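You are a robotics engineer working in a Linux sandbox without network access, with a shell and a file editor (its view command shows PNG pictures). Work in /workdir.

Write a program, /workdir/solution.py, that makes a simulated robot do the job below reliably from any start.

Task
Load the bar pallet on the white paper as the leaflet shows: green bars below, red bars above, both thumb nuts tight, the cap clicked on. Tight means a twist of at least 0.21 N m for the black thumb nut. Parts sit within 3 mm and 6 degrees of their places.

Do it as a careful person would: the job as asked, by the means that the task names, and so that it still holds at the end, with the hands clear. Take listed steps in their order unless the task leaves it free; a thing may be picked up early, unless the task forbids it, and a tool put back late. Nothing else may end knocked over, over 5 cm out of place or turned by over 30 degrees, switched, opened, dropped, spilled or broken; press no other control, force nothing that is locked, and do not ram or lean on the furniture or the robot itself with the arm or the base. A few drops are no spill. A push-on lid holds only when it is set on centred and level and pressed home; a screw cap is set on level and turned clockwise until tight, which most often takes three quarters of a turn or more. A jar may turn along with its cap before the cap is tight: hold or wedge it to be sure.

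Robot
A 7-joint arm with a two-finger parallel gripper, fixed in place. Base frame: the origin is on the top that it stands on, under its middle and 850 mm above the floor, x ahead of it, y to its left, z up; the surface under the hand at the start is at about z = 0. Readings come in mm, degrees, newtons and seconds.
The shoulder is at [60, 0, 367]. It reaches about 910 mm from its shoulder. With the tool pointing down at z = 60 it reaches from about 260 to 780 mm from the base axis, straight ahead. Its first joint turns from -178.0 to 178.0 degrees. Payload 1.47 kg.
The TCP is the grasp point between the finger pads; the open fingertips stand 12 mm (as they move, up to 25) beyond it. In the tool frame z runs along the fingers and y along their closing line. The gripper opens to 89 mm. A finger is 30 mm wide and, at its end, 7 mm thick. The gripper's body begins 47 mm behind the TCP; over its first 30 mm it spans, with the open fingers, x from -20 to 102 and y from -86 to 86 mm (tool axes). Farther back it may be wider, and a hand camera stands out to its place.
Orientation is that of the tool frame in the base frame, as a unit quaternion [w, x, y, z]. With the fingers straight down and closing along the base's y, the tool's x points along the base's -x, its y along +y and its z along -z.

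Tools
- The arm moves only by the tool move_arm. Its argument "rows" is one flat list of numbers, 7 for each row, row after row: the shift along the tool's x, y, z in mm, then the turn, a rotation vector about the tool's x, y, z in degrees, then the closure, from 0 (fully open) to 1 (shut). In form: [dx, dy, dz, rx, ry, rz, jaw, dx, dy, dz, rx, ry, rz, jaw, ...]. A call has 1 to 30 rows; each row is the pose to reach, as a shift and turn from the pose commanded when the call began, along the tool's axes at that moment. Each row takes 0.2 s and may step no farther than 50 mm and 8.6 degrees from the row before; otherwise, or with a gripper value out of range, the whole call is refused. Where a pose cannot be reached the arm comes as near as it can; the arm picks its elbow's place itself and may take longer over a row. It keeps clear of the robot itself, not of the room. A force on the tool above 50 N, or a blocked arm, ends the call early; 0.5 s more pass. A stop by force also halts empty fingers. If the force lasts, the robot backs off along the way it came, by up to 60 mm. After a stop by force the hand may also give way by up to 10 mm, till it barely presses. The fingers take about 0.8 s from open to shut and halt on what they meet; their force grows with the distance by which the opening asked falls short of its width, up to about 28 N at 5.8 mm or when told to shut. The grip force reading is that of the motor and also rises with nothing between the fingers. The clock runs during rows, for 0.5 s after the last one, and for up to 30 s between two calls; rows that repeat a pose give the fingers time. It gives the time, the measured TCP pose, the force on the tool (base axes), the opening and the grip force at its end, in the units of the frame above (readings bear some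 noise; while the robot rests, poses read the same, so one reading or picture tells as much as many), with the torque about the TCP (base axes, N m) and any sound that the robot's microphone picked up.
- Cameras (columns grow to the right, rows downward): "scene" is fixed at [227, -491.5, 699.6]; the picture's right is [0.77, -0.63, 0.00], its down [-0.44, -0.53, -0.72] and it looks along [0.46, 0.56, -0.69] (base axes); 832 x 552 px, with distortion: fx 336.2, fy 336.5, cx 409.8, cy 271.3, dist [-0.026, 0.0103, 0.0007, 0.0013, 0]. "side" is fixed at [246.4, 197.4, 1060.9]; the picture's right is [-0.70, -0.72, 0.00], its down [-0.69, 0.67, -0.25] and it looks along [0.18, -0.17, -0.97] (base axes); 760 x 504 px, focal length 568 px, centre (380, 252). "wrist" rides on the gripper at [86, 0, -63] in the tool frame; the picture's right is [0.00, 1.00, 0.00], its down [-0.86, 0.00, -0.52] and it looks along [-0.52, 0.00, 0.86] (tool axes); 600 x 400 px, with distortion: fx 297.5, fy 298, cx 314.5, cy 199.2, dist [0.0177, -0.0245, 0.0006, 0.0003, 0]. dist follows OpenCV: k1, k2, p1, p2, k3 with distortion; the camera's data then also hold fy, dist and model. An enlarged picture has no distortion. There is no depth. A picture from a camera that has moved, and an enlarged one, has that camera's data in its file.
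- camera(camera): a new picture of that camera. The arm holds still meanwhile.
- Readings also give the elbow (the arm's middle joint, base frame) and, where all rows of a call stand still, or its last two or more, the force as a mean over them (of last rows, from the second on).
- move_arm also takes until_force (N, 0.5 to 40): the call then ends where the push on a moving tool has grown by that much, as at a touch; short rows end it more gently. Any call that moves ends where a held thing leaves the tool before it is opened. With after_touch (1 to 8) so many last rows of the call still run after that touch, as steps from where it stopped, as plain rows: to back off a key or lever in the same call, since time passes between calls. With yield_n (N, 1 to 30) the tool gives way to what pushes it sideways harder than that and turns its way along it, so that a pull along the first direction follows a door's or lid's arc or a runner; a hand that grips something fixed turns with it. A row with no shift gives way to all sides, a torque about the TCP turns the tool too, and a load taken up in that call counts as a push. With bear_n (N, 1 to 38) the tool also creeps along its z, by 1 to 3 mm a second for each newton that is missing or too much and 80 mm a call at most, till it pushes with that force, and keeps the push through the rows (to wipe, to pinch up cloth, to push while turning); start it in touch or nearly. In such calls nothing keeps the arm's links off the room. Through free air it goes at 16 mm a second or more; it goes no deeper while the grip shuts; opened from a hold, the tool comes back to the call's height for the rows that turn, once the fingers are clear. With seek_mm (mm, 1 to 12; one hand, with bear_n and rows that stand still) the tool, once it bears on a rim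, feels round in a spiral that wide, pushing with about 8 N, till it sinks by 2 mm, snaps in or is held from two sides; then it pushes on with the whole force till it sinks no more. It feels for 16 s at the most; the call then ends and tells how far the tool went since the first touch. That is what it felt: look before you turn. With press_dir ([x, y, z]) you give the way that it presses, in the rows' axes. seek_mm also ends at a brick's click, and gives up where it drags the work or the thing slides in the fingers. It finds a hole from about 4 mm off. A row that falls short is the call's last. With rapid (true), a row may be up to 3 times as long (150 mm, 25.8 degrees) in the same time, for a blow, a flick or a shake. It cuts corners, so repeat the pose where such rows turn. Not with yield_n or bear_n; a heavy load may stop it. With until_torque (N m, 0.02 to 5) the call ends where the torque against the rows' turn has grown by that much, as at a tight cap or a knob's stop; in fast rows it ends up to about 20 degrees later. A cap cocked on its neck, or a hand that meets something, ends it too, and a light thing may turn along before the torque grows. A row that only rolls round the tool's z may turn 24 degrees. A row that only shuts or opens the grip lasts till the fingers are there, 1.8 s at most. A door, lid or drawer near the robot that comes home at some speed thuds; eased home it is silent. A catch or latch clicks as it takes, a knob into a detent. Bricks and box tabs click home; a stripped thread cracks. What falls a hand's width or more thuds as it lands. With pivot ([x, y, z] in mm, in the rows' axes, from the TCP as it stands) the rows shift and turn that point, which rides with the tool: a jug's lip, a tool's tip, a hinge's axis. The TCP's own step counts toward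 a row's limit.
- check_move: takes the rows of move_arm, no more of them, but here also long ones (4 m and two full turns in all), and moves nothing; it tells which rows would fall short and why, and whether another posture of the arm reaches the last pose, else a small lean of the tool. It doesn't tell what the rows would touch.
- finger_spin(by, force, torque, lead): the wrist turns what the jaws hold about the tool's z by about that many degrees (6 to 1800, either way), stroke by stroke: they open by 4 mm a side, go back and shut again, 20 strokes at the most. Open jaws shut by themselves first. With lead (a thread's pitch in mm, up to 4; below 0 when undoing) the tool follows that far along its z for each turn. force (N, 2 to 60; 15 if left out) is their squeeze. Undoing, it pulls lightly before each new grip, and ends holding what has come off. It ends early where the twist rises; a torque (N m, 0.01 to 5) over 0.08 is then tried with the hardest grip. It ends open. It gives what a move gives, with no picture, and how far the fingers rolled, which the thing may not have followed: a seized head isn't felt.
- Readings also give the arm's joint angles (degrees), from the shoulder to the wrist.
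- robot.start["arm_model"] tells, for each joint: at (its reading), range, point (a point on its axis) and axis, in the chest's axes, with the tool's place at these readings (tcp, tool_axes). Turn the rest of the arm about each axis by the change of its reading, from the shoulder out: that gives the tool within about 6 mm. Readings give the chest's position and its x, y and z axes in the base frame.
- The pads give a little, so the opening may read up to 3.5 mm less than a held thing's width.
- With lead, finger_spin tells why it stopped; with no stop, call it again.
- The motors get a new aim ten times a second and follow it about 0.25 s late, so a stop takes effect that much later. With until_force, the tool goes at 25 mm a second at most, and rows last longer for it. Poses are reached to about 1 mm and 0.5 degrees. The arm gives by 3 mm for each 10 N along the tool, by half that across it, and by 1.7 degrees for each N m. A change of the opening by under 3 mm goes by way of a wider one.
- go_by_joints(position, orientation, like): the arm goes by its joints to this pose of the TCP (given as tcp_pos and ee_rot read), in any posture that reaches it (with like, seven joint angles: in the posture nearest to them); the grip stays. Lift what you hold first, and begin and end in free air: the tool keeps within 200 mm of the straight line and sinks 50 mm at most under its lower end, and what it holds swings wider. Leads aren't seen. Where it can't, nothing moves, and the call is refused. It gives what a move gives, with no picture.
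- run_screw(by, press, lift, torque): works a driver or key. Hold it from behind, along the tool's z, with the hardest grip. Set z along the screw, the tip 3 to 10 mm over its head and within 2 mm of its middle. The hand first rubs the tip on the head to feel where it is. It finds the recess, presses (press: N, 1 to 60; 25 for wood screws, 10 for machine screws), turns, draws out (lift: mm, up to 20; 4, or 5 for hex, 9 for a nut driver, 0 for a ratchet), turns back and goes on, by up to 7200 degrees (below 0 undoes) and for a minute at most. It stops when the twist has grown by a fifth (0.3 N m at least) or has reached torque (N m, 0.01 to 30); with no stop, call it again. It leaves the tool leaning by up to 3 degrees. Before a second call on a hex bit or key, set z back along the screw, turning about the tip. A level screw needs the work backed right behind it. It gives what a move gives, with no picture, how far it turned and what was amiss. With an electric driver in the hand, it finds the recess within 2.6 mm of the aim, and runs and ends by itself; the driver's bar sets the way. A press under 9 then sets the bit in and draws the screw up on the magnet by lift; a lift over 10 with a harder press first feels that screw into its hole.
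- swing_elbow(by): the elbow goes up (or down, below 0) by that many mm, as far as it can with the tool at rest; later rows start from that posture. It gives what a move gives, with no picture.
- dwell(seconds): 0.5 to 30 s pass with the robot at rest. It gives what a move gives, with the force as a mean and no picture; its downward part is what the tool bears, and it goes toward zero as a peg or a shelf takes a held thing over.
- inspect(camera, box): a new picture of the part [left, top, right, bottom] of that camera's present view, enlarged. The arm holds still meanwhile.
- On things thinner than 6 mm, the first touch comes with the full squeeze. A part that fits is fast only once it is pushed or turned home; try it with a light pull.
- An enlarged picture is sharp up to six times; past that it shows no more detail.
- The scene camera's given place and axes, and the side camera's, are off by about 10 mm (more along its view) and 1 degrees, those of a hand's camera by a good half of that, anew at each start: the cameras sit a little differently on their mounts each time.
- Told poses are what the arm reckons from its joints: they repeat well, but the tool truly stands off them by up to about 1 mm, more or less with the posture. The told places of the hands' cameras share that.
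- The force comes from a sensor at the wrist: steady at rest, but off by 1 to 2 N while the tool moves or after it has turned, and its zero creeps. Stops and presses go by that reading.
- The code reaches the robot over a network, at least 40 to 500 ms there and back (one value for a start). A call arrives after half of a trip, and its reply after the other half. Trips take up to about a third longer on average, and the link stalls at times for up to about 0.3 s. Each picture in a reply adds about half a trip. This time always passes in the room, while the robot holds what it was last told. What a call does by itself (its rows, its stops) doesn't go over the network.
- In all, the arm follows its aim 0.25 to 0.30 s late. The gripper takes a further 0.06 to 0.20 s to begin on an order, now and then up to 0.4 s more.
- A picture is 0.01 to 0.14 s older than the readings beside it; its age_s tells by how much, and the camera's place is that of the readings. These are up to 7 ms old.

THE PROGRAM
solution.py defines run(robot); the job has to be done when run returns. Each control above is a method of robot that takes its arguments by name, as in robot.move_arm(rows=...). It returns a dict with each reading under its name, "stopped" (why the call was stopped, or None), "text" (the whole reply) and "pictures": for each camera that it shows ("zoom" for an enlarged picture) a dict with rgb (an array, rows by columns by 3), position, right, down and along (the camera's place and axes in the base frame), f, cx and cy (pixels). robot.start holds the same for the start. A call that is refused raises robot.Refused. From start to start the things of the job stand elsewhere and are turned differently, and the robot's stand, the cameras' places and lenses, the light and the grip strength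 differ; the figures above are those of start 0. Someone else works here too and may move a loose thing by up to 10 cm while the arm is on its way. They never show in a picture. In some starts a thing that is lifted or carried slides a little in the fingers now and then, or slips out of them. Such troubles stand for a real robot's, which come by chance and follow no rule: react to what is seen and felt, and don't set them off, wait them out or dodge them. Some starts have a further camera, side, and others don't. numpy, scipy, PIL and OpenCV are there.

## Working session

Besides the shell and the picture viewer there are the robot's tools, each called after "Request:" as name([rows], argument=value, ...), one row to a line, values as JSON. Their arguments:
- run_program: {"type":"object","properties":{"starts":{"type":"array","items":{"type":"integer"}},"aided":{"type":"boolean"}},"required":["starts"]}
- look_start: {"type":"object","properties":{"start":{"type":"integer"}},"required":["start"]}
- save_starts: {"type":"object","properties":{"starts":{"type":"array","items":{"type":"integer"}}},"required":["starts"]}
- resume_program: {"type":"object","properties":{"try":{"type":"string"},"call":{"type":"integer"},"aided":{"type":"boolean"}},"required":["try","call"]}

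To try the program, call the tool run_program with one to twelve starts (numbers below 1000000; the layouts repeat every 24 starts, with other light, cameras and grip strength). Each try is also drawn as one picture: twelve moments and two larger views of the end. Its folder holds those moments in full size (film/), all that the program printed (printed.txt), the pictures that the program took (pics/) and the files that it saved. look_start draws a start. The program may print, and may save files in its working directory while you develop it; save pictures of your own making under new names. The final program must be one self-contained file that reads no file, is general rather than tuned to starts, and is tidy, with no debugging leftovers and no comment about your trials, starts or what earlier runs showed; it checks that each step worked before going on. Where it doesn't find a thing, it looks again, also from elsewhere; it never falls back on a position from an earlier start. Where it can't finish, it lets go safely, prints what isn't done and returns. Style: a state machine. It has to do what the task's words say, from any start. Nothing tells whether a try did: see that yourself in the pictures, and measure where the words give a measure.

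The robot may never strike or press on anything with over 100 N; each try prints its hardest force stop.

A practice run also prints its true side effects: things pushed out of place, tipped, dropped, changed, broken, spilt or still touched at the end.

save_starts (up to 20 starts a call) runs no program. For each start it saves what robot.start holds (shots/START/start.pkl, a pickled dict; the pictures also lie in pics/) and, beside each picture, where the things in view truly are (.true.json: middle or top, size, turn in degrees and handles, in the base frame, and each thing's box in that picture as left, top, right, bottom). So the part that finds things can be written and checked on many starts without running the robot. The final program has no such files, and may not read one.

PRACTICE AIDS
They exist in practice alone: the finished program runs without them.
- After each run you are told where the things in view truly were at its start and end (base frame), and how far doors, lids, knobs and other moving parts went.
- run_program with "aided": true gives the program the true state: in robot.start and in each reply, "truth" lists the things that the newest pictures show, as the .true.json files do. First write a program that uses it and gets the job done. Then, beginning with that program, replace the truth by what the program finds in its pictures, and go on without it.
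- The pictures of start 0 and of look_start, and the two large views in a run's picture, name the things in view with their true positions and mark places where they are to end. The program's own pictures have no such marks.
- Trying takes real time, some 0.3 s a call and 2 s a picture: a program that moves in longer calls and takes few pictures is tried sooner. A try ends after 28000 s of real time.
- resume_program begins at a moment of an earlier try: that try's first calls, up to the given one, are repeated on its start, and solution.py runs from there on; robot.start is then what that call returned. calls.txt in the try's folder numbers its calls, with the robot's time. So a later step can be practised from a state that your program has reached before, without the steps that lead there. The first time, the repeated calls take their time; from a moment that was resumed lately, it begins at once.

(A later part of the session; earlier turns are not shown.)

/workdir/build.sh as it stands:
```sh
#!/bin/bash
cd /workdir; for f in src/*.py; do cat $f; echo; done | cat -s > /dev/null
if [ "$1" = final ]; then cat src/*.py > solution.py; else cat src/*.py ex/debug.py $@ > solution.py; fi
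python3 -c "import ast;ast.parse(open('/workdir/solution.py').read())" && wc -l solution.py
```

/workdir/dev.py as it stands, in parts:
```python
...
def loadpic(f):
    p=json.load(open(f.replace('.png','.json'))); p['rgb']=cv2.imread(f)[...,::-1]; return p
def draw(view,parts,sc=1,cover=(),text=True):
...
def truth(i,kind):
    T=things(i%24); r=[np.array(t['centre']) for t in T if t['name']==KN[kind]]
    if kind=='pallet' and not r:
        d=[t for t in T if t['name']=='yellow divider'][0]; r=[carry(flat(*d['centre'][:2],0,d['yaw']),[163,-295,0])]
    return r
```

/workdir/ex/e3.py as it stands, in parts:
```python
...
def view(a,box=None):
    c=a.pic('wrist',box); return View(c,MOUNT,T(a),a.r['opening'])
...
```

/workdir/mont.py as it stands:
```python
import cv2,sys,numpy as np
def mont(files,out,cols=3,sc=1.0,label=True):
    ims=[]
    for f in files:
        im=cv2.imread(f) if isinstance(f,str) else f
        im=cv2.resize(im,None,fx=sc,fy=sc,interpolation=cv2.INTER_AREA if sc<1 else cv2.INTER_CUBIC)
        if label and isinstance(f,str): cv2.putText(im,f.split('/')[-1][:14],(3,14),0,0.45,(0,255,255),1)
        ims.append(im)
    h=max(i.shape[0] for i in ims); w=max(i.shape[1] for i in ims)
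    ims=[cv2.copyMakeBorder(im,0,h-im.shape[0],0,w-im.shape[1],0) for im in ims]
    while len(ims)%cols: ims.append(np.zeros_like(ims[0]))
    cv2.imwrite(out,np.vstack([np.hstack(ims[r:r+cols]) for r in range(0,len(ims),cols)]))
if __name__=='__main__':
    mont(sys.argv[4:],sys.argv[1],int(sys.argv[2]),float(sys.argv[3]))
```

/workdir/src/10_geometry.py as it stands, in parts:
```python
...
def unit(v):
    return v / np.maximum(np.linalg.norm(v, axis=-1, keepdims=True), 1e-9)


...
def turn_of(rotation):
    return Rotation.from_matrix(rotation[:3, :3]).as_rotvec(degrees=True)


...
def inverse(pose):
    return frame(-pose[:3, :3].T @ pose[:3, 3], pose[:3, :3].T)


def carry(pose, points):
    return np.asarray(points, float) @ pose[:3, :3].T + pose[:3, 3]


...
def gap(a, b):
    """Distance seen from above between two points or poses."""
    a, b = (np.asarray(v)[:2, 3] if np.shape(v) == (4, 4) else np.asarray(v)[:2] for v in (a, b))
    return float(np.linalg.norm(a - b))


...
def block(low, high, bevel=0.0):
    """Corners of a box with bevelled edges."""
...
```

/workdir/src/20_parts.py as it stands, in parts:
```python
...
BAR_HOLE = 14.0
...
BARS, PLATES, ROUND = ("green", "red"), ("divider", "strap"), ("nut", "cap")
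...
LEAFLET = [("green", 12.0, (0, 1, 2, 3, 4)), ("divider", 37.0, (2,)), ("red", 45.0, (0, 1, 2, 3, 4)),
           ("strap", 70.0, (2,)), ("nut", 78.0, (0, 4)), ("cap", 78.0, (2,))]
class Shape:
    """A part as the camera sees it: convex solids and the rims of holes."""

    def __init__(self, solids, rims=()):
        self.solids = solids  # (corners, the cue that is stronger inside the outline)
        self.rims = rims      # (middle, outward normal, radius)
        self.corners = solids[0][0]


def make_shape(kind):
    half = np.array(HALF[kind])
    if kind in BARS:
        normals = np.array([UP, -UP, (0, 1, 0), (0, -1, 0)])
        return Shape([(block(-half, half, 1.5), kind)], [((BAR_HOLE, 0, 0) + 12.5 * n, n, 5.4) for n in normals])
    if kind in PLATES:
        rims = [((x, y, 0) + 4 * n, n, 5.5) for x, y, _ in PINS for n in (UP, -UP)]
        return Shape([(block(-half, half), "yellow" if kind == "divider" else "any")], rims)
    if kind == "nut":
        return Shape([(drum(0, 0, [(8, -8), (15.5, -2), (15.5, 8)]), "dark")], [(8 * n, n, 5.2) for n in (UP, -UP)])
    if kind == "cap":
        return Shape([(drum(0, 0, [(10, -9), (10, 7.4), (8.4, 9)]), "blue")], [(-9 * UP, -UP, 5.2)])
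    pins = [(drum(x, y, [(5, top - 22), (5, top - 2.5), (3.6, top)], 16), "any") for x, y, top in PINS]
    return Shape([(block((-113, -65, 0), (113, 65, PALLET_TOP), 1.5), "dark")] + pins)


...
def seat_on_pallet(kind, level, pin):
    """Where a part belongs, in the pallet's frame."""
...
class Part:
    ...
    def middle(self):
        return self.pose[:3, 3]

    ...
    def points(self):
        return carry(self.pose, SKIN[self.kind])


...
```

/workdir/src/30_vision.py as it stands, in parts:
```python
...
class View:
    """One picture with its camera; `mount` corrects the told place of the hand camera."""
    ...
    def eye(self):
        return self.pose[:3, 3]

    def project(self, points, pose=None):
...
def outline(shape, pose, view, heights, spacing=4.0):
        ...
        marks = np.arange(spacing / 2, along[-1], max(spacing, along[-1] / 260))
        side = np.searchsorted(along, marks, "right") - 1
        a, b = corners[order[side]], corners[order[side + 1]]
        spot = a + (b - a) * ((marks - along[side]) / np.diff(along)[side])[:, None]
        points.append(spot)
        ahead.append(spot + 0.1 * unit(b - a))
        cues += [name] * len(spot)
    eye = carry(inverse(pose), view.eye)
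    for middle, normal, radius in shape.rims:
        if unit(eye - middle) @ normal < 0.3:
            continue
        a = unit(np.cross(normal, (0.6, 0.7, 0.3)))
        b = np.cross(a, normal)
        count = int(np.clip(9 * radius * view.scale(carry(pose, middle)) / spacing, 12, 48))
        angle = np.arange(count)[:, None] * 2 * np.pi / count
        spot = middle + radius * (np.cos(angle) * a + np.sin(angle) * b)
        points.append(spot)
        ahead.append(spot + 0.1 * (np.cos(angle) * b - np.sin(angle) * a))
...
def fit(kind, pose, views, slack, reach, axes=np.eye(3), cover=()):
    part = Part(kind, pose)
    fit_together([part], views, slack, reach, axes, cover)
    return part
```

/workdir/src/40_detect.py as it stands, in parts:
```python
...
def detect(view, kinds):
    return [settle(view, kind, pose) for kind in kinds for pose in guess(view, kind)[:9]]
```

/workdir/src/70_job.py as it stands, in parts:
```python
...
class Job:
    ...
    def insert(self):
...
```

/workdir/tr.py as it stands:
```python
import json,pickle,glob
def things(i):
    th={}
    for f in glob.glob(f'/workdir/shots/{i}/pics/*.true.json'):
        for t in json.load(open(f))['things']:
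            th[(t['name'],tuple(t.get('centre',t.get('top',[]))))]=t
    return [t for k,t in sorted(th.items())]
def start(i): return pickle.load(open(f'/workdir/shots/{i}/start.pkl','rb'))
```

Request:
run_program(starts=[0])

```text
start 0: the program ran to its end; ended at 990 s after 382 calls; force stops 0; side effects: none; picture: runs/010_start0/film.png
truly, at the start (base frame, mm): green anodised bar middle [335.0, 33.0, 17.0], turned -134.0 degrees; green anodised bar middle [300.0, -3.0, 17.0], turned -136.0 degrees; green anodised bar middle [264.0, -38.0, 17.0], turned -135.0 degrees; green anodised bar middle [229.0, -73.0, 17.0], turned -137.0 degrees; green anodised bar middle [189.0, -238.0, 13.0], turned 17.0 degrees; red anodised bar middle [429.0, -61.0, 17.0], turned -136.0 degrees; red anodised bar middle [393.0, -96.0, 17.0], turned -134.0 degrees; red anodised bar middle [482.0, -226.0, 13.0], turned -136.0 degrees; red anodised bar middle [395.0, -303.0, 13.0], turned 75.0 degrees; red anodised bar middle [287.0, -202.0, 17.0], turned -136.0 degrees; yellow divider middle [802.0, 71.0, 22.0], turned -135.0 degrees; white strap middle [625.0, -105.0, 20.0], turned -135.0 degrees; black thumb nut middle [581.0, 54.0, 8.0], turned 131.0 degrees; black thumb nut middle [663.0, 161.0, 8.0], turned -75.0 degrees; blue cap middle [502.0, -27.0, 9.0], turned -151.0 degrees; bar pallet middle [474.0, 166.0, 46.0], turned -135.0 degrees
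truly, at the end (base frame, mm): green anodised bar middle [473.0, 166.0, 25.0], turned -134.0 degrees; green anodised bar middle [445.0, 136.0, 25.0], turned 46.0 degrees; green anodised bar middle [532.0, 223.0, 25.0], turned -135.0 degrees; green anodised bar middle [415.0, 108.0, 25.0], turned -135.0 degrees; green anodised bar middle [503.0, 194.0, 25.0], turned 46.0 degrees; red anodised bar middle [445.0, 136.0, 58.0], turned 47.0 degrees; red anodised bar middle [473.0, 165.0, 58.0], turned -137.0 degrees; red anodised bar middle [502.0, 194.0, 58.0], turned 47.0 degrees; red anodised bar middle [531.0, 224.0, 58.0], turned -135.0 degrees; red anodised bar middle [415.0, 108.0, 58.0], turned -137.0 degrees; yellow divider middle [474.0, 165.0, 43.0], turned -135.0 degrees; white strap middle [474.0, 165.0, 74.0], turned -135.0 degrees; black thumb nut middle [521.0, 233.0, 90.0], turned -123.0 degrees; black thumb nut middle [405.0, 117.0, 86.0], turned -148.0 degrees; blue cap middle [463.0, 175.0, 88.0], turned -105.0 degrees; bar pallet middle [473.0, 165.0, 46.0], turned -135.0 degrees
```

```bash
cd /workdir && ls runs/010_start0 | head -30 && L=runs/010_start0/log.txt; head -75 $L | cut -c1-200; echo ...; grep -n "seat error\|STOP" $L | cut -c1-220
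```

```text
calls.txt
film
film.png
log.txt
pics
printed.txt
solution.py
state113.pkl
state135.pkl
state158.pkl
state197.pkl
state218.pkl
state239.pkl
state261.pkl
state286.pkl
state308.pkl
state334.pkl
state360.pkl
state382.pkl
state44.pkl
state68.pkl
state91.pkl
views.pkl
SURVEY 
   #1 camera {'camera': 'scene'}
   #2 camera {'camera': 'side'}
   #3 4s move_a [458.9  55.3 380.6] F [-0.3  0.3 -0.3] o 88.8    
   #4 6s move_a [ 372.6 -104.9  380.1] F [-0.1  0.3  0. ] o 88.8    
   #5 8s go_by_ [ 372.8 -105.   380. ] F [ 0.1  0.  -0.6] o 88.8  [  21  -35  -31  135  -18   77 -127]  
   #6 10s go_by_ [ 373.3 -105.1  379.9] F [ 0.3 -0.1 -0.7] o 88.8  [-19 -29   1 135   0  74 -90]  
   #8 camera {'camera': 'wrist'}
   #9 16s go_by_ [ 372.5 -105.   379.5] F [ 0.1  0.1 -0.8] o 88.8  [-19 -29   1 135   0  74  90]  
   #11 camera {'camera': 'wrist'}
   #12 23s go_by_ [470.2 172.3 379.7] F [ 0.2 -0.1 -0.9] o 88.8  [ 21  -6   2 115   0  71  90]  
   #14 camera {'camera': 'wrist'}
   #15 27s go_by_ [470.5 171.4 199.7] F [ 0.1 -0.3 -1.1] o 88.8  [ 20   6   2 132   0  42  90]  
   #17 camera {'camera': 'wrist'}
   #18 33s go_by_ [470.6 172.1 199.9] F [ 0.1 -0.2 -0.9] o 88.8  [ 16   6   7 132  -1  41 -89]  
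   #20 camera {'camera': 'wrist'}
   #21 37s go_by_ [470.9 171.6 380.2] F [-0.3  0.2 -0.9] o 88.8  [ 15  -6   7 115   1  71 -91]  
   #23 camera {'camera': 'wrist'}
  mount [-0.5, 1.8, -1.2, 0.5, -0.4, -0.2] pallet ('[474.2 166.   -0.8] y45.1 t0.1', 0.86)
    green [335.9  32.9  16.1] y136.0 t0.1 0.65
    red [428.9 -60.2  15.6] y133.8 t0.3 0.76
    nut [663.5 161.    7.2] y0.3 t0.0 0.9
    nut [581.3  55.2   7.3] y0.2 t0.0 0.99
    green [ 189.7 -237.5   11.2] y-73.7 t0.3 0.98
    red [394.  -95.8  14.5] y135.7 t0.4 0.75
    green [300.   -2.8  15. ] y134.1 t0.2 0.54
    strap [ 625.8 -104.3   18.8] y44.5 t0.1 0.83
    divider [804.4  71.6  18.7] y44.8 t0.1 0.81
    pallet [474.2 166.   -0.8] y45.1 t0.1 0.86
    red [ 288.2 -202.5   14.7] y133.9 t0.1 0.66
    red [ 482.7 -225.5   11. ] y133.1 t0.4 0.76
    green [264.4 -38.1  15.2] y135.1 t0.2 0.48
    red [ 394.9 -300.8   12.9] y-15.4 t0.1 0.68
    green [229.3 -72.8  15.5] y134.0 t0.2 0.63
    cap [502.6 -25.8   9. ] y0.1 t0.0 1.0
    nut [  33.4 -437.2   11.1] y-0.0 t0.0 0.27
    nut [951.5  46.4   9.1] y-0.0 t0.0 0.24
    nut [ 449.6 -120.5    8.7] y-0.0 t0.0 0.17
    red [ 757.5 -245.2   15.2] y54.5 t0.0 0.16
    pallet [345.4 -20.4  -1.6] y135.3 t0.1 0.42
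CHOOSE 
  target green [335.9  32.9  16.1] y136.0 t0.1 0.65 tool [325.9  42.6  41.5] y136.0 t0.1 cpu 2.9
APPROACH green
   #24 60s move_a [470.9 171.9 380. ] F [ 0.   0.  -0.8] o 38.4    {'mean force': [-0.01, -0.09, -0.78]}
   #25 62s go_by_ [325.6  42.  165.1] F [ 0.   0.  -0.5] o 38.4  [  10  -21   -1  169    0   32 -127]  
   #27 camera {'camera': 'wrist'}
  target green [335.6  32.   14.1] y135.7 t0.1 0.71 tool [325.5  41.8  39.5] y135.7 t0.1 cpu 1.0
PICK green
   #28 66s move_a [325.2  41.5  81.2] F [ 0.1  0.  -0.7] o 38.4    
   #30 69s move_a [325.   41.4  39.3] F [-0.2 -0.2 -0.1] o 38.4 {'until_force': 8}   
   #31 70s move_a [325.   41.5  39.5] F [-0.9  0.8  1. ] o 24.8    {'mean force': [-0.19, 0.02, 0.16]}
   #32 72s move_a [324.6  41.7  69.7] F [-0.2 -0.1 -1.7] o 24.8    
   #33 73s move_a [324.9  41.9 165.1] F [ 0.   0.1 -1.7] o 24.8    
ALIGN green
   #34 76s go_by_ [464.  175.8 165.9] F [-0.1 -0.1 -2. ] o 24.8  [  23   10    0  134    0   36 -112]  
   #35 77s move_a [463.5 174.6 146.6] F [-0.3 -0.1 -1.8] o 24.8    
   #37 camera {'camera': 'wrist'}
  held [-13.3   0.1  23.7  -0.1  -1.1   0. ] 0.85
  pallet [473.7 165.8  -0.4] y45.0 t0.1 0.81
  pin 2 goal [464.6 174.8  48.1] y135.1 t1.2
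INSERT green
   #38 80s move_a [464.5 173.7 144.5] F [-0.4  0.  -1.9] o 24.8    
   #39 81s move_a [464.5 174.  128.8] F [-0.4 -0.1 -1.8] o 24.8    
   #40 86s move_a [464.4 174.8  48. ] F [-2.2  0.5  3. ] o 24.8 {'until_force': 8}   
CHECK green
   #41 89s move_a [463.9 175.9  48.2] F [ 0.   0.2 -0.1] o 32.3    {'mean force': [0.01, 0.03, -0.24]}
   #42 91s move_a [463.9 174.7 164.6] F [-0.1 -0.1 -0.1] o 32.3    
   #44 camera {'camera': 'wrist'}
  pallet [473.4 165.8  -0.5] y45.1 t0.1 0.8
  seat error [-0.7 -0.  -1.5  0.  -0.1 -0.3] 0.49
CHOOSE green
  target green [ 189.7 -237.5   11.2] y-73.7 t0.3 0.98 tool [ 193.7 -251.1   36.5] y106.3 t0.3 cpu 4.7
APPROACH green
   #45 99s move_a [464.1 174.6 165.6] F [-0.1  0.1 -0.1] o 38.4    {'mean force': [-0.02, 0.0, -0.06]}
   #46 101s go_by_ [342.1 -40.  165.5] F [ 0.2  0.1 -0.2] o 38.4  [ -15  -17    7  165    5   33 -133]  
...
70:  seat error [-0.7 -0.  -1.5  0.  -0.1 -0.3] 0.49
103:  seat error [-0.   0.3  0.1 -0.   0.3  0.1] 0.7
135:  seat error [ 2.4  1.3 -3.7 -0.   0.2 -0.1] 0.49
166:  seat error [-0.4 -0.9 -0.8  0.  -0.3  0.1] 0.68
197:  seat error [-1.  -1.7  1.4  0.   0.1 -0.1] 0.42
229:  seat error [ 0.7 -0.4  1.7 -0.1  0.1  0.1] 0.8
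240:   #166 309s move_a [ 404.8 -304.7   41.5] F [0.  0.3 0.8] o 37.6 {'until_force': 8}  STOP stopped in row 2: the force on the tool changed by as much as was asked; the commanded pose now lies on the ro {'stopped in r
278:   #193 350s move_a [405.9 117.3  81.3] F [ 0.2  0.  -1.5] o 24.8 {'until_force': 8}  STOP stopped in row 14: the force on the tool changed by as much as was asked; the commanded pose now lies on the r {'stopped in r
284:  seat error [ 0.5 -0.1 -0.1  0.1 -0.3 -0.5] 0.72
308:   #214 385s move_a [456.3 125.   78.4] F [-0.7 -0.1  0.1] o 24.8 {'until_force': 8}  STOP stopped in row 10: the force on the tool changed by as much as was asked; the commanded pose now lies on the r {'stopped in r
314:  seat error [ 0.3 -0.5 -0.1 -0.   0.3 -0.1] 0.79
338:   #235 417s move_a [463.9 174.6  81.6] F [ 0.2 -0.1 -1.9] o 24.8 {'until_force': 8}  STOP stopped in row 13: the force on the tool changed by as much as was asked; the commanded pose now lies on the r {'stopped in r
344:  seat error [-0.1 -0.3 -0.2  0.  -0.3  0.2] 0.76
375:  seat error [-0.1  0.4 -0.4 -0.1 -0.   0. ] 0.8
409:  seat error [ 0.1 -0.7 -0.7 -0.   0.3 -0.1] 0.82
440:  seat error [ 1.5 -0.3  0.7 -0.2 -0.3 -0.1] 0.89
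466:   #327 568s move_a [520.8 233.2 126.9] F [0.7 0.4 0.4] o 31.7 {'until_force': 4}  STOP stopped in row 4: the force on the tool changed by as much as was asked; the commanded pose now lies on the ro {'stopped in row 
469:   #329 729s finger [522.9 233.6 122.5] F [-0.8  0.   1.4] o 0.0 {'by': 1080, 'force': 15, 'torque': 0.3, 'lead': 1.5}  STOP the grip shut on nothing {'mean force': [0.03, 0.08, 2.09], 'fingers rolled': 680.0, 'strok
470:   #330 732s finger [523.3 233.7 122.6] F [-0.3  0.   1.1] o 0.0 {'by': 1080, 'force': 15, 'torque': 0.3, 'lead': 1.5}  STOP the jaws are shut, and hold nothing {'mean force': [-0.5, -0.02, 0.93], 'fingers rolled': 0
476:  seat error [ 1.   0.9  3.8 -0.   0.1  0.4] 0.82
502:   #353 770s move_a [405.  117.1 126.4] F [0.6 0.3 0.2] o 32.0 {'until_force': 4}  STOP stopped in row 3: the force on the tool changed by as much as was asked; the commanded pose now lies on the ro {'stopped in row 
506:   #356 950s finger [406.  117.6 115.2] F [0. 0. 0.] o 47.7 {'by': 1080, 'force': 15, 'torque': 0.3, 'lead': 1.5}  STOP the twist at the wrist rose to the torque asked for {'mean force': [0.05, 0.01, 0.14], 'fingers 
512:  seat error [ 1.   0.7  1.  -0.1  0.  -0.7] 0.64
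536:   #377 983s move_a [463.6 175.8 115.3] F [-0.1 -0.6  0.9] o 19.5 {'until_force': 4}  STOP stopped in row 8: the force on the tool changed by as much as was asked; the commanded pose now lies on the ro {'stopped in r
544:  seat error [-0.2  0.1  0.6 -0.  -0.   0.2] 0.94
```

```bash
cd /workdir && L=runs/010_start0/log.txt; n=$(grep -n "^ALIGN nut" $L | head -1 | cut -d: -f1); tail -n +$n $L | cut -c1-420
```

```text
ALIGN nut
   #320 558s go_by_ [540.2  68.3 201.1] F [ 0.1 -0.2 -0.4] o 31.7  [  8  13   0 123   0  44  80]  
   #321 561s go_by_ [520.7 233.5 176. ] F [-0.2 -0.2 -0.2] o 31.7  [ 27  20   0 117   0  42  -3]  
   #322 562s move_a [521.2 232.9 155.9] F [ 0.1 -0.3 -0.1] o 31.7    
   #324 camera {'camera': 'wrist'}
  held (array([ 2.2, -0.3, 26. ]), [-0.015, 0.001, -1.0]) 0.96
  pallet [474.1 166.1  -0.6] y45.0 t0.1 0.84
  pin 4 goal [520.8 232.8 111.5] y29.9 t0.9
INSERT nut
   #325 565s move_a [520.6 233.2 156.5] F [-0.1 -0.2 -0.4] o 31.7    
   #326 566s move_a [520.6 233.3 130.1] F [ 0.   0.2 -0.7] o 31.7    
   #327 568s move_a [520.8 233.2 126.9] F [0.7 0.4 0.4] o 31.7 {'until_force': 4}  STOP stopped in row 4: the force on the tool changed by as much as was asked; the commanded pose now lies on the ro {'stopped in row 4': "the force on the tool changed by as much as was asked; the commanded pose now lies on the row's line, as far along as the tool got"}
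TIGHTEN nut
   #328 632s finger [521.4 232.7 122.4] F [ 0.  -0.1  0.9] o 46.7 {'by': 1080, 'force': 15, 'torque': 0.3, 'lead': 1.5}   {'mean force': [-0.12, 0.07, 0.54], 'fingers rolled': 747.0, 'strokes': 6}
   #329 729s finger [522.9 233.6 122.5] F [-0.8  0.   1.4] o 0.0 {'by': 1080, 'force': 15, 'torque': 0.3, 'lead': 1.5}  STOP the grip shut on nothing {'mean force': [0.03, 0.08, 2.09], 'fingers rolled': 680.0, 'strokes': 8}
   #330 732s finger [523.3 233.7 122.6] F [-0.3  0.   1.1] o 0.0 {'by': 1080, 'force': 15, 'torque': 0.3, 'lead': 1.5}  STOP the jaws are shut, and hold nothing {'mean force': [-0.5, -0.02, 0.93], 'fingers rolled': 0.0, 'strokes': 0}
CHECK nut
   #331 733s move_a [523.3 233.7 122.5] F [-0.3  0.4  0.5] o 38.7    {'mean force': [-0.59, 0.02, 0.96]}
   #332 735s move_a [522.8 233.5 164.5] F [0.  0.2 0.1] o 38.7    
   #334 camera {'camera': 'wrist'}
  pallet [473.2 164.9  -0.6] y45.0 t0.1 0.94
  seat error [ 1.   0.9  3.8 -0.   0.1  0.4] 0.82
CHOOSE nut
  target nut [662.8 158.3  10.1] y-0.0 t0.0 1.0 tool [662.8 158.3  34.8] y-90.0 t0.0 cpu 2.1
APPROACH nut
   #335 740s move_a [522.9 233.5 164.3] F [-0.1  0.1  0.4] o 44.0    {'mean force': [-0.17, 0.05, 0.38]}
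   #336 744s go_by_ [570.5 165.4 200.2] F [-0.4 -0.2  0.2] o 44.0  [ 19  21  -1 111   0  48 104]  
   #337 746s go_by_ [663.8 158.8 165.2] F [-0.1  0.   0.6] o 44.0  [ 17  40  -2  87   2  53 104]  
   #339 camera {'camera': 'wrist'}
  target nut [663.8 159.6   9.6] y0.0 t0.0 0.88 tool [663.8 159.6  34.2] y-90.0 t0.0 cpu 1.0
PICK nut
   #340 750s move_a [664.3 160.1  78.3] F [-0.2  0.   0.8] o 44.0    
   #342 753s move_a [663.4 159.6  34.8] F [ 0.  -0.2  0.1] o 44.0 {'until_force': 8}   
   #343 755s move_a [663.6 159.7  34.6] F [0.  0.1 0.5] o 32.0    {'mean force': [-0.09, 0.19, 0.38]}
   #344 756s move_a [663.6 159.6  64.3] F [-0.2  0.1 -0.3] o 32.0    
   #345 758s move_a [663.2 160.2 165.2] F [ 0.   0.2 -0.4] o 32.0    
ALIGN nut
   #346 760s go_by_ [571.2 165.1 200.6] F [-0.3  0.2 -0.3] o 32.0  [ 20  22  -2 111   0  48 104]  
   #347 764s go_by_ [406.1 116.2 175.3] F [ 0.1 -0.1 -0.6] o 32.0  [ 12  -4   7 150   1  34   3]  
   #348 764s move_a [405.6 116.3 155.6] F [ 0.2  0.1 -0.3] o 32.0    
   #350 camera {'camera': 'wrist'}
  held (array([ 2.5, -0.5, 25.2]), [-0.018, 0.006, -1.0]) 0.97
  pallet [474.  166.1  -0.6] y45.0 t0.1 0.85
  pin 0 goal [404.3 117.1 110.6] y14.6 t1.1
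INSERT nut
   #351 767s move_a [404.6 116.9 154.9] F [-0.1  0.1 -0.7] o 32.0    
   #352 769s move_a [404.5 116.9 128.7] F [ 0.1  0.2 -0.8] o 32.0    
   #353 770s move_a [405.  117.1 126.4] F [0.6 0.3 0.2] o 32.0 {'until_force': 4}  STOP stopped in row 3: the force on the tool changed by as much as was asked; the commanded pose now lies on the ro {'stopped in row 3': "the force on the tool changed by as much as was asked; the commanded pose now lies on the row's line, as far along as the tool got"}
TIGHTEN nut
   #354 829s finger [406.  117.5 121.9] F [-0.2  0.3  0.6] o 47.7 {'by': 1080, 'force': 15, 'torque': 0.3, 'lead': 1.5}   {'mean force': [-0.21, 0.21, 0.66], 'fingers rolled': 870.0, 'strokes': 6}
   #355 892s finger [405.3 117.7 117.9] F [0.  0.2 0.6] o 47.7 {'by': 1080, 'force': 15, 'torque': 0.3, 'lead': 1.5}   {'mean force': [-0.18, 0.23, 0.62], 'fingers rolled': 900.0, 'strokes': 6}
   #356 950s finger [406.  117.6 115.2] F [0. 0. 0.] o 47.7 {'by': 1080, 'force': 15, 'torque': 0.3, 'lead': 1.5}  STOP the twist at the wrist rose to the torque asked for {'mean force': [0.05, 0.01, 0.14], 'fingers rolled': 568.0, 'strokes': 6}
CHECK nut
   #357 951s move_a [406.  117.6 115.2] F [0.  0.  0.1] o 38.7    {'mean force': [-0.03, 0.09, 0.17]}
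   #358 953s move_a [405.4 117.9 164.2] F [-0.2  0.1  0.1] o 38.7    
   #360 camera {'camera': 'wrist'}
  pallet [473.6 166.1  -0.6] y45.2 t0.1 0.91
  seat error [ 1.   0.7  1.  -0.1  0.  -0.7] 0.64
CHOOSE nut
  target cap [503.  -27.    9.5] y-0.4 t0.1 1.0 tool [503.1 -27.   34.5] y-15.4 t0.1 cpu 2.3
APPROACH cap
   #361 958s move_a [405.7 118.3 165. ] F [-0.2  0.1  0. ] o 32.8    {'mean force': [-0.06, 0.11, 0.09]}
   #362 962s go_by_ [503.3 -26.5 165. ] F [ 0.1  0.  -0.1] o 32.8  [ -5  11   2 134   0  36  12]  
   #364 camera {'camera': 'wrist'}
  target cap [503.3 -26.6  10. ] y-0.0 t0.1 1.0 tool [503.4 -26.6  35. ] y-15.0 t0.1 cpu 0.7
PICK cap
   #365 966s move_a [503.9 -26.7  76.9] F [ 0.1  0.2 -0.3] o 32.8    
   #367 968s move_a [503.1 -26.3  35.5] F [ 0.2 -0.2  0.5] o 32.8 {'until_force': 8}   
   #368 970s move_a [503.1 -26.3  35.2] F [0.  0.  0.1] o 19.5    {'mean force': [0.03, -0.11, 0.27]}
   #369 971s move_a [503.4 -26.5  65.1] F [-0.1  0.  -0.1] o 19.5    
   #370 973s move_a [503.4 -26.  165.4] F [-0.1  0.  -0.1] o 19.5    
ALIGN cap
   #371 975s go_by_ [462.9 176.7 176.4] F [ 0.   0.3 -0.2] o 19.5  [ 22   8   2 134   0  37  -6]  
   #372 976s move_a [463.2 176.3 155.9] F [ 0.2 -0.1  0. ] o 19.5    
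   #374 camera {'camera': 'wrist'}
  held (array([ 0. , -0.1, 26.4]), [0.028, 0.004, -1.0]) 0.92
  pallet [473.7 166.1  -0.6] y44.9 t0.1 0.8
  pin 2 goal [463.2 175.6 112.8] y30.1 t1.6
INSERT cap
   #375 979s move_a [462.8 176.2 156.8] F [-0.1  0.1  0.1] o 19.5    
   #376 980s move_a [463.2 176.1 127.8] F [0.2 0.  0.4] o 19.5    
   #377 983s move_a [463.6 175.8 115.3] F [-0.1 -0.6  0.9] o 19.5 {'until_force': 4}  STOP stopped in row 8: the force on the tool changed by as much as was asked; the commanded pose now lies on the ro {'stopped in row 8': "the force on the tool changed by as much as was asked; the commanded pose now lies on the row's line, as far along as the tool got"}
PRESS cap
   #378 985s move_a [463.6 175.7 114.3] F [-7.6 -4.9 20.9] o 19.5 {'until_force': 25}   {'heard': 'snap'}
CHECK cap
   #379 986s move_a [463.5 175.6 114.1] F [ 0.2 -0.1  0.5] o 28.5    {'mean force': [0.1, -0.28, 0.57]}
   #380 988s move_a [462.7 175.4 154.8] F [-0.1  0.   0. ] o 28.5    
   #382 camera {'camera': 'wrist'}
  pallet [473.9 165.9  -0.7] y45.0 t0.1 0.82
  seat error [-0.2  0.1  0.6 -0.  -0.   0.2] 0.94
CHOOSE cap
  target cap [503.3 -26.6  10. ] y-0.0 t0.1 1.0 tool [503.4 -26.6  35. ] y-15.0 t0.1 cpu 0.0
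FINISH cap
```

```bash
cd /workdir
cat >> dev.py <<'EOF'
def runviews(d):
    """dict call-number -> View for the wrist pictures of a run"""
    V=pickle.load(open(d+'/views.pkl','rb')); fs=sorted(f for f in glob.glob(d+'/pics/*.png') if ('wrist' in f or 'zoom' in f) and not os.path.basename(f).startswith('000'))
    assert len(V)==len(fs),(len(V),len(fs))
    M=V[-1][3].copy()
    return {n:View(loadpic(f),M,tool,op) for (n,tool,op,m),f in zip(V,fs)}
EOF
ls runs/010_start0/pics | head -12; ls runs/010_start0/pics | wc -l; python3 - <<'EOF'
import sys; sys.path.insert(0,'/workdir')
from dev import *
V=pickle.load(open('runs/010_start0/views.pkl','rb')); print([v[0] for v in V])
EOF
```

```text
000_scene.json
000_scene.png
000_side.json
000_side.png
000_wrist.json
000_wrist.png
001_scene.json
001_scene.png
002_side.json
002_side.png
009_wrist.json
009_wrist.png
118
[8, 11, 14, 17, 20, 23, 27, 37, 44, 49, 61, 68, 73, 84, 91, 95, 106, 113, 118, 128, 135, 140, 151, 158, 163, 171, 176, 180, 190, 197, 201, 211, 218, 222, 232, 239, 243, 254, 261, 267, 279, 286, 291, 301, 308, 313, 324, 334, 339, 350, 360, 364, 374, 382]
```

```bash
cd /workdir && python3 - <<'EOF'
s=open('dev.py').read()
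s=s[:s.index('def runviews')]+'''def runviews(d):
    """dict call-number -> View for the wrist pictures of a run"""
    V=pickle.load(open(d+'/views.pkl','rb')); fs=sorted(f for f in glob.glob(d+'/pics/*.png') if ('wrist' in f or 'zoom' in f) and not os.path.basename(f).startswith('000'))
    fs=fs[-len(V):] if len(fs)>len(V) else fs
    M=V[-1][3].copy()
    return {n:View(loadpic(f),M,tool,op) for (n,tool,op,m),f in zip(V,fs)}
'''
open('dev.py','w').write(s)
EOF
ls runs/010_start0/pics/*.png | xargs -n1 basename | tr '\n' ' '; python3 - <<'EOF'
import sys; sys.path.insert(0,'/workdir')
from dev import *
V=runviews('runs/010_start0')
ims=[]
for n in (27,73,91,113):
    v=V[n]; P=detect(v,BARS); print(n,[(p.kind,p.middle.round(1).tolist(),round(p.share,2)) for p in P]); ims.append(draw(v,P,1.5))
mont(ims,'tmp/a.png',2)
EOF
```

```text
000_scene.png 000_side.png 000_wrist.png 001_scene.png 002_side.png 009_wrist.png 014_wrist.png 018_wrist.png 021_wrist.png 026_wrist.png 029_wrist.png 034_wrist.png 047_wrist.png 056_wrist.png 063_wrist.png 077_wrist.png 086_wrist.png 092_wrist.png 105_wrist.png 114_wrist.png 118_wrist.png 131_wrist.png 139_wrist.png 145_wrist.png 156_wrist.png 164_wrist.png 169_wrist.png 182_wrist.png 189_wrist.png 195_wrist.png 203_wrist.png 209_wrist.png 213_wrist.png 224_wrist.png 232_wrist.png 236_wrist.png 247_wrist.png 254_wrist.png 259_wrist.png 269_wrist.png 277_wrist.png 281_wrist.png 293_wrist.png 300_wrist.png 307_wrist.png 319_wrist.png 327_wrist.png 332_wrist.png 343_wrist.png 350_wrist.png 356_wrist.png 367_wrist.png 379_wrist.png 384_wrist.png 395_wrist.png 409_wrist.png 413_wrist.png 423_wrist.png 431_wrist.png 27 [('green', [335.6, 32.0, 14.1], 0.71), ('green', [300.5, -1.8, 15.3], 0.62), ('green', [264.4, -38.6, 13.6], 0.57), ('green',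 [228.9, -73.9, 14.3], 0.73), ('green', [189.9, -235.2, 13.4], 0.69), ('green', [288.8, -99.2, 14.5], 0.04), ('red', [430.2, -61.8, 13.5], 0.96), ('red', [287.5, -204.0, 13.7], 0.9)]
73 [('green', [300.4, -2.4, 15.9], 0.77), ('green', [229.5, -73.3, 14.1], 0.85), ('green', [265.8, -37.3, 14.9], 0.58)]
91 [('green', [506.4, 194.5, 18.4], 0.63), ('green', [447.8, 135.4, 15.1], 0.47), ('red', [394.2, -298.8, 12.6], 0.88), ('red', [429.0, -62.1, 13.7], 0.68), ('red', [393.4, -97.2, 14.6], 0.75), ('red', [434.6, -110.8, 15.2], 0.18), ('red', [481.6, -221.1, 14.2], 0.94)]
113 [('green', [536.8, 219.9, 14.4], 0.75), ('green', [444.7, 129.2, 14.8], 0.42), ('green', [473.9, 158.6, 15.2], 0.26), ('green', [504.9, 190.0, 14.7], 0.36), ('red', [428.5, -63.1, 13.5], 0.69)]
```

View /workdir/tmp/a.png

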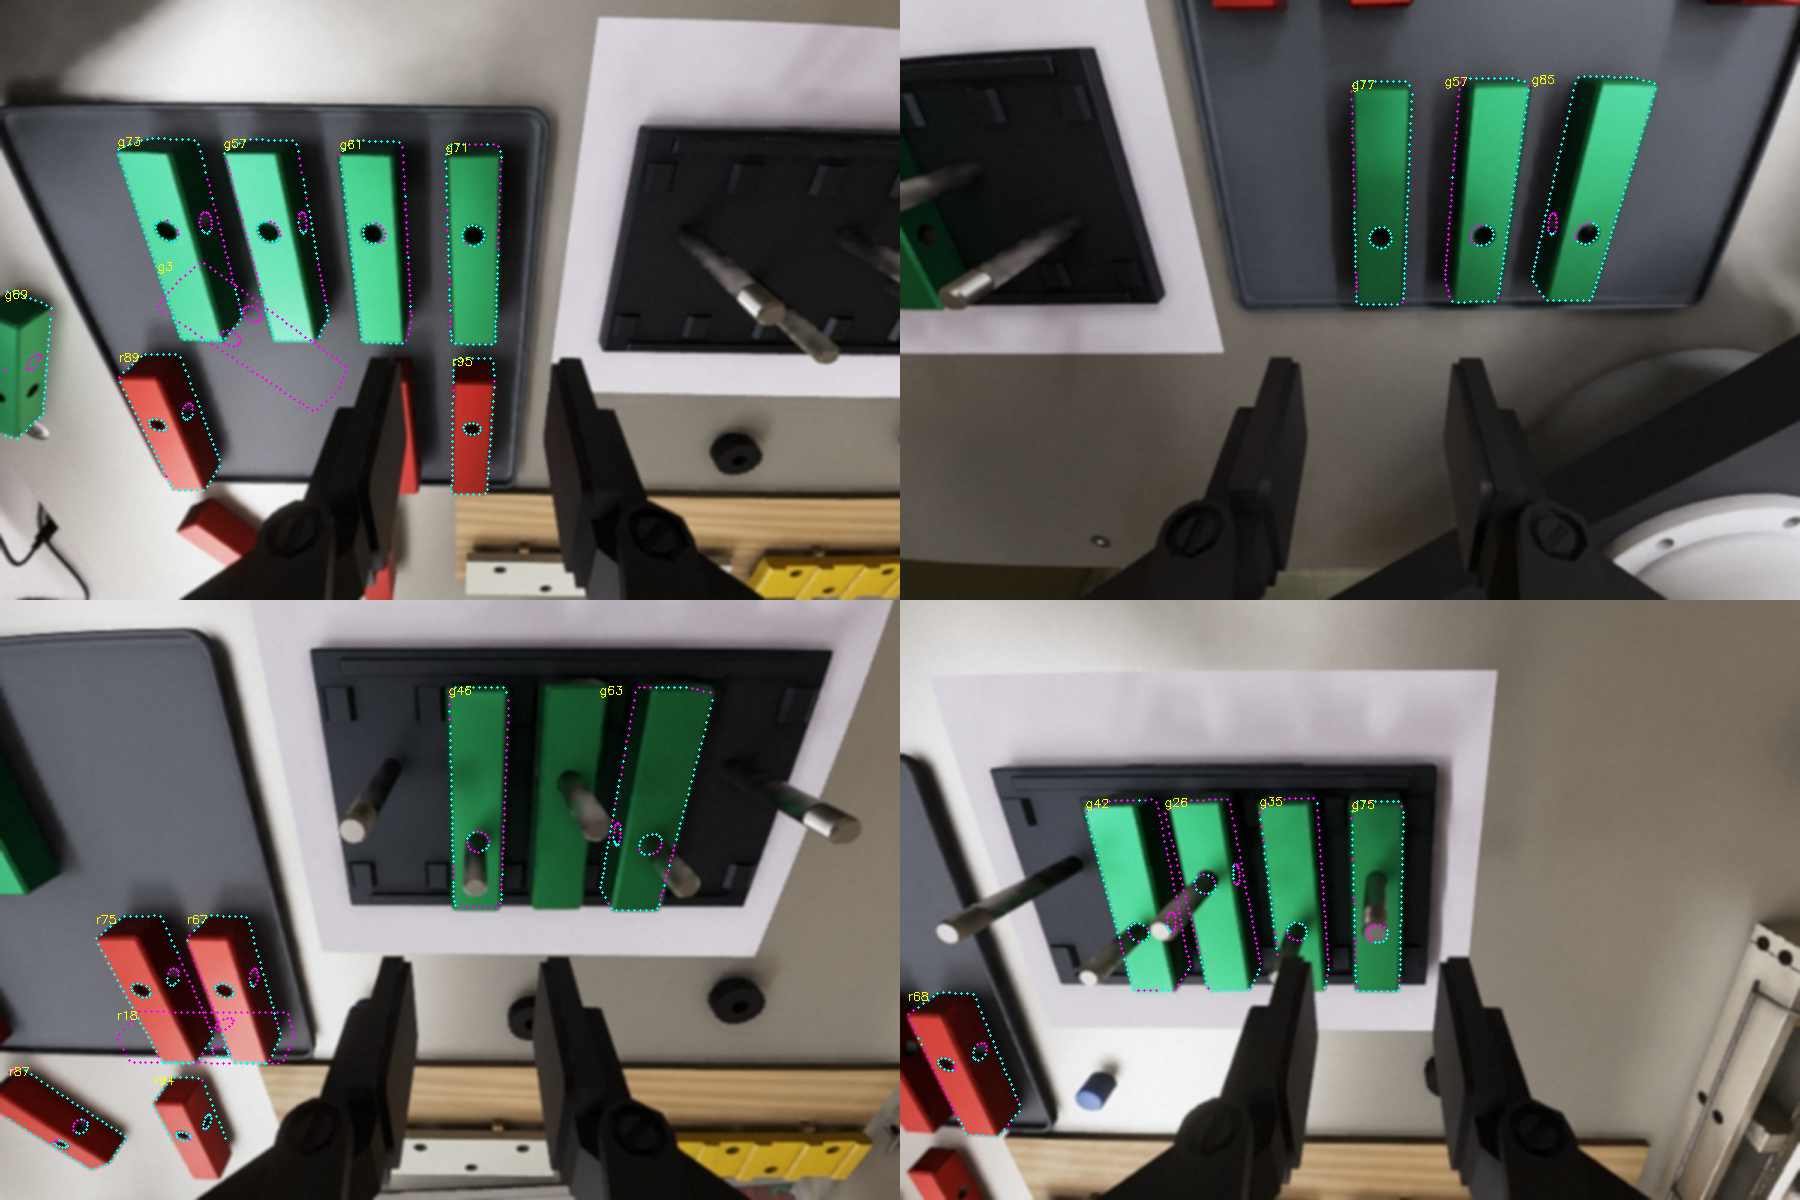

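```bash
cd /workdir && L=runs/010_start0/log.txt; sed -n 198,262p $L | cut -c1-150; grep -n "held" $L | cut -c1-100
```

```text
CHOOSE green
  target divider [804.4  71.6  18.7] y44.8 t0.1 0.81 tool [795.4  62.7  38. ] y44.8 t7.0 cpu 0.2
APPROACH divider
   #136 258s move_a [442.8  80.7 165.4] F [-0.2  0.   0. ] o 64.3    {'mean force': [-0.18, -0.02, -0.01]}
   #137 261s go_by_ [562.9 130.6 200.1] F [ 0.1 -0.1 -0.4] o 64.0  [ 13  19   2 115   0  46 -44]  
   #138 263s go_by_ [784.7  51.4 164.8] F [ 0.  -0.1 -0.5] o 64.3  [  3  61   0  51   5  62 -44]  
   #140 camera {'camera': 'wrist'}
  target divider [803.1  72.   20.3] y44.7 t0.0 1.0 tool [794.   63.   39.6] y44.7 t7.0 cpu 0.5
PICK divider
   #141 268s move_a [790.7  59.4  81.8] F [-0.1 -0.3 -0.6] o 64.3    
   #143 270s move_a [794.1  62.8  39.8] F [-0.1  0.1  0. ] o 64.0 {'until_force': 8}   
   #144 273s move_a [794.4  62.8  40.8] F [-0.4 -0.2  1.4] o 49.9    {'mean force': [-0.04, 0.04, 0.08]}
   #145 275s move_a [792.   60.7  70.2] F [ 0.2 -0.2 -1.1] o 49.9    
   #146 276s move_a [782.3  52.2 164.4] F [ 0.  -0.4 -1.4] o 49.9    
ALIGN divider
   #147 279s go_by_ [623.2 104.2 158.3] F [ 0.1  0.1 -1. ] o 49.9  [  9  29   0 109   6  37 -41]  
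   #148 280s go_by_ [464.6 156.3 153.3] F [ 0.3 -0.1 -1.3] o 49.9  [ 17   8   4 142   6  24 -30]  
   #149 281s move_a [465.1 156.2 133. ] F [ 0.   0.  -1.2] o 49.9    
   #151 camera {'camera': 'wrist'}
  held [ 9.8 -0.1 22.8  0.3 -6.7  0.1] 0.79
  pallet [473.5 166.   -0.7] y45.1 t0.2 1.0
  pin 2 goal [464.8 157.1  61.7] y45.2 t6.8
INSERT divider
   #152 284s move_a [465.4 157.2 133.6] F [ 0.  -0.6 -1. ] o 49.9    
   #153 285s move_a [465.5 156.3 122. ] F [ 0.   0.1 -1.1] o 49.9    
   #154 289s move_a [465.9 157.5  61.7] F [0.2 0.  3.1] o 49.9 {'until_force': 8}   
CHECK divider
   #155 291s move_a [465.2 156.6  59.6] F [ 0.1  0.  -0.1] o 57.6    {'mean force': [0.0, 0.04, 0.33]}
   #156 293s move_a [465.1 156.3 165. ] F [-0.2  0.1 -0.1] o 57.6    
   #158 camera {'camera': 'wrist'}
  pallet [474.1 166.4  -0.8] y45.1 t0.1 0.83
  seat error [ 0.7 -0.4  1.7 -0.1  0.1  0.1] 0.8
CHOOSE divider
  target red [ 392.  -299.8   13.5] y-15.4 t0.1 0.84 tool [ 405.5 -303.5   38.8] y-15.4 t0.1 cpu 0.3
APPROACH red
   #159 297s move_a [465.3 156.6 164.7] F [-0.1  0.1 -0.1] o 37.6    {'mean force': [-0.07, 0.1, -0.06]}
   #160 299s go_by_ [436.5 -72.4 164.9] F [ 0.1 -0.1 -0.2] o 37.6  [  5   0 -16 148   6  30 -32]  
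   #161 301s go_by_ [ 407.1 -302.9  165.6] F [-0.1  0.   0. ] o 37.6  [-41  13   0 130   0  37 -26]  
   #163 camera {'camera': 'wrist'}
  target red [ 391.2 -301.3   12.2] y-15.1 t0.1 0.59 tool [ 404.8 -305.    37.6] y-15.1 t0.1 cpu 0.6
PICK red
   #164 306s move_a [ 405.1 -305.    80.2] F [-0.2 -0.1 -0.1] o 37.6    
   #166 309s move_a [ 404.8 -304.7   41.5] F [0.  0.3 0.8] o 37.6 {'until_force': 8}  STOP stopped in row 2: the force on the tool changed by as much 
   #167 311s move_a [ 404.7 -304.6  165.4] F [ 0.2 -0.1  0.2] o 37.6    
APPROACH red
   #168 312s move_a [ 404.7 -304.6  165. ] F [ 0.2 -0.2  0.2] o 37.6    {'mean force': [0.11, -0.1, 0.04]}
   #169 313s go_by_ [ 404.7 -304.6  165.1] F [ 0.3 -0.2 -0.1] o 37.6  [-41  13  -1 130   0  37 -26]  
   #171 camera {'camera': 'wrist'}
  target red [ 391.2 -301.3   12.2] y-15.1 t0.1 0.59 tool [ 404.8 -305.    37.6] y-15.1 t0.1 cpu 0.5
CHOOSE red
  target red [393.1 -93.4  14.1] y136.1 t0.1 1.0 tool [383.  -83.7  39.5] y136.1 t0.1 cpu 0.7
APPROACH red
   #172 317s move_a [ 404.7 -304.6  165.1] F [ 0.1 -0.2 -0.1] o 37.6    {'mean force': [0.09, -0.2, 0.02]}
   #173 318s go_by_ [ 389.  -204.   200.5] F [ 0.2  0.1 -0.3] o 37.6  [-35  -4   3 144   0  39 -27]  
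   #174 322s go_by_ [383.5 -83.7 165.6] F [-0.1  0.   0.8] o 37.6  [ -16   -8    2  156    1   31 -151]  
   #176 camera {'camera': 'wrist'}
  target red [393.1 -93.4  14.1] y136.1 t0.1 1.0 tool [383.  -83.7  39.5] y136.1 t0.1 cpu 0.6
CHOOSE red
  target red [ 286.9 -202.5   14. ] y134.0 t0.0 0.65 tool [ 277.2 -192.5   39.4] y134.0 t0.0 cpu 0.7
APPROACH red
   #177 326s move_a [383.4 -83.9 165.6] F [-0.2  0.2  0.9] o 37.6    {'mean force': [-0.1, 0.26, 0.77]}
   #178 327s go_by_ [ 276.9 -192.5  165.2] F [0.1 0.1 0.5] o 37.6  [ -29  -17  -14  165   -8   32 -170]  
   #180 camera {'camera': 'wrist'}
  target red [ 287.8 -201.8   13.8] y132.7 t0.0 0.62 tool [ 278.3 -191.5   39.2] y132.7 t0.0 cpu 0.7
PICK red
58:  held [-13.3   0.1  23.7  -0.1  -1.1   0. ] 0.85
91:  held [12.9  0.3 25.2  0.4  0.3 -0.1] 0.83
123:  held [14.1  0.3 25.4 -0.2  0.1  0. ] 0.8
154:  held [-20.6   0.1  20.9  -0.4  -7.   -0.1] 0.96
185:  held [35.   0.4 28.2  0.2 -8.  -0. ] 0.97
217:  held [ 9.8 -0.1 22.8  0.3 -6.7  0.1] 0.79
272:  held [-13.9   0.5  24.2  -0.5  -0.5  -0.2] 0.93
302:  held [16.3  0.1 21.7 -0.2  0.2 -0.1] 0.99
332:  held [-13.7   0.4  23.7   0.2  -0.9   0.1] 0.93
363:  held [-13.2  -0.9  24.7  -0.2  -0.1   0. ] 0.96
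397:  held [16.8 -0.8 22.8 -0.2  0.   0. ] 0.98
428:  held [-0.9 -0.1 20.1  0.1 -0.2 -0.1] 0.98
460:  held (array([ 2.2, -0.3, 26. ]), [-0.015, 0.001, -1.0]) 0.96
496:  held (array([ 2.5, -0.5, 25.2]), [-0.018, 0.006, -1.0]) 0.97
530:  held (array([ 0. , -0.1, 26.4]), [0.028, 0.004, -1.0]) 0.92
```

```bash
cd /workdir && python3 - <<'EOF'
s=open('src/20_parts.py').read()
s=s.replace('''    """A part as the camera sees it: convex solids and the rims of holes."""

    def __init__(self, solids, rims=()):
        self.solids = solids  # (corners, the cue that is stronger inside the outline)
        self.rims = rims      # (middle, outward normal, radius)
        self.corners = solids[0][0]
''','''    """A part as the camera sees it: convex solids, the rims of holes and the creases between faces."""

    def __init__(self, solids, rims=(), creases=()):
        self.solids = solids    # (corners, the cue that is stronger inside the outline)
        self.rims = rims        # (middle, outward normal, radius)
        self.creases = creases  # (both ends, the normals of both faces)
        self.corners = solids[0][0]


def box_creases(half):
    faces = np.vstack([np.eye(3), -np.eye(3)])
    return [(half * (a + b + np.outer((1, -1), np.cross(a, b))), np.array([a, b]))
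            for a, b in itertools.combinations(faces, 2) if a @ b == 0]
''')
s=s.replace('''        return Shape([(block(-half, half, 1.5), kind)], [((BAR_HOLE, 0, 0) + 12.5 * n, n, 5.4) for n in normals])''','''        rims = [((BAR_HOLE, 0, 0) + 12.5 * n, n, 5.4) for n in normals]
        return Shape([(block(-half, half, 1.5), kind)], rims, box_creases(half - 0.6))''')
s=s.replace('''"yellow" if kind == "divider" else "any")], rims)''','''"yellow" if kind == "divider" else "any")], rims, box_creases(half))''')
open('src/20_parts.py','w').write(s)
s=open('src/30_vision.py').read()
s=s.replace('''    for middle, normal, radius in shape.rims:
        if unit''','''    for ends, normals in shape.creases:
        if (normals @ unit(eye - ends.mean(0))).min() > 0.06:
            length = np.linalg.norm(np.diff(view.project(carry(pose, ends)), axis=0))
            spot = np.linspace(*ends, int(np.clip(length / spacing, 1, 90)) + 2)[1:-1]
            points.append(spot)
            ahead.append(spot + 0.1 * unit(ends[1] - ends[0]))
            cues += ["any"] * len(spot)
    for middle, normal, radius in shape.rims:
        if unit''')
open('src/30_vision.py','w').write(s)
EOF
python3 - <<'EOF'
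import sys; sys.path.insert(0,'/workdir')
from dev import *
V=runviews('runs/010_start0')
ims=[]
for n in (27,49,73,95,118,163,180,201,222,243):
    v=V[n]; P=[p for p in detect(v,BARS) if p.share>.3]; print(n,[(p.kind[0],(p.middle-min(truth(0,p.kind),key=lambda c:gap(c,p.middle))+[0,0,.5]).round(1).tolist(),round(p.share,2)) for p in P if gap(p.middle,v.eye)<150])
st=pickle.load(open('runs/010_start0/state382.pkl','rb'))['bench']
for n,(kind,pin) in zip((44,68,91,113,135,158,197,218,239,261,286,308),st['seated']):
    seat=st['pallet'][1]@seat_on_pallet(kind,[l for k,l,_ in LEAFLET if k==kind][0],pin)
    p=fit(kind,seat,[V[n]],(3,3,3,1,1,3),4); e=inverse(seat)@p.pose; print(kind,e[:3,3].round(1),turn_of(e).round(1),round(p.share,2))
EOF
```

```text
27 [('g', [0.9, -1.3, -2.9], 0.68), ('g', [-0.0, -1.1, -2.9], 0.61), ('g', [0.1, -1.7, -2.4], 0.44)]
49 [('g', [0.3, 0.4, -1.5], 0.92), ('r', [2.3, 0.2, -4.3], 0.75)]
73 [('g', [-0.2, 1.0, -2.0], 0.73), ('g', [-0.8, -0.2, -4.0], 0.65), ('g', [-0.5, 0.1, -3.6], 0.67)]
95 [('g', [-0.0, -1.4, -3.4], 0.69), ('g', [1.0, -0.5, -3.3], 0.67)]
118 [('g', [0.0, 0.9, -3.1], 0.58)]
163 [('r', [0.5, 0.4, -1.3], 0.82), ('r', [1.0, -0.4, 1.0], 0.91)]
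180 [('r', [1.3, -0.4, -3.7], 0.63)]
201 [('r', [-0.3, 0.9, -3.6], 0.74), ('r', [-0.5, 2.1, -3.8], 0.77)]
222 [('r', [1.2, -0.7, -3.4], 0.75)]
243 [('r', [0.6, 0.0, -2.0], 0.78)]
green [-0.9 -0.  -1.9] [ 0.1 -0.3 -0.7] 0.6
green [ 1.2 -0.7 -1.4] [ 0.   0.4 -0. ] 0.69
green [ 1.3  1.4 -1.8] [-0.1  0.4  0. ] 0.46
green [-1.  -0.3 -1.7] [ 0.  -0.3  0.2] 0.76
green [-0.6 -1.3  1.1] [ 0.1  0.1 -0. ] 0.42
divider [ 1.2 -0.2  1.5] [-0.1  0.1  0.2] 0.8
red [ 0.1  0.1 -1. ] [ 0.  -0.2 -0.4] 0.65
red [-0.3 -0.9 -0.1] [-0.1 -0.3 -0.1] 0.81
red [ 0.3  0.2 -0.1] [ 0.  -0.3  0.2] 0.7
red [ 0.4  0.1 -0.1] [-0.  0.  0.] 0.73
red [-0.5 -0.3 -0.6] [-0.  -0.5 -0.2] 0.86
strap [ 0.8 -0.2  0.9] [-0.1 -0.3 -0.1] 0.89
```

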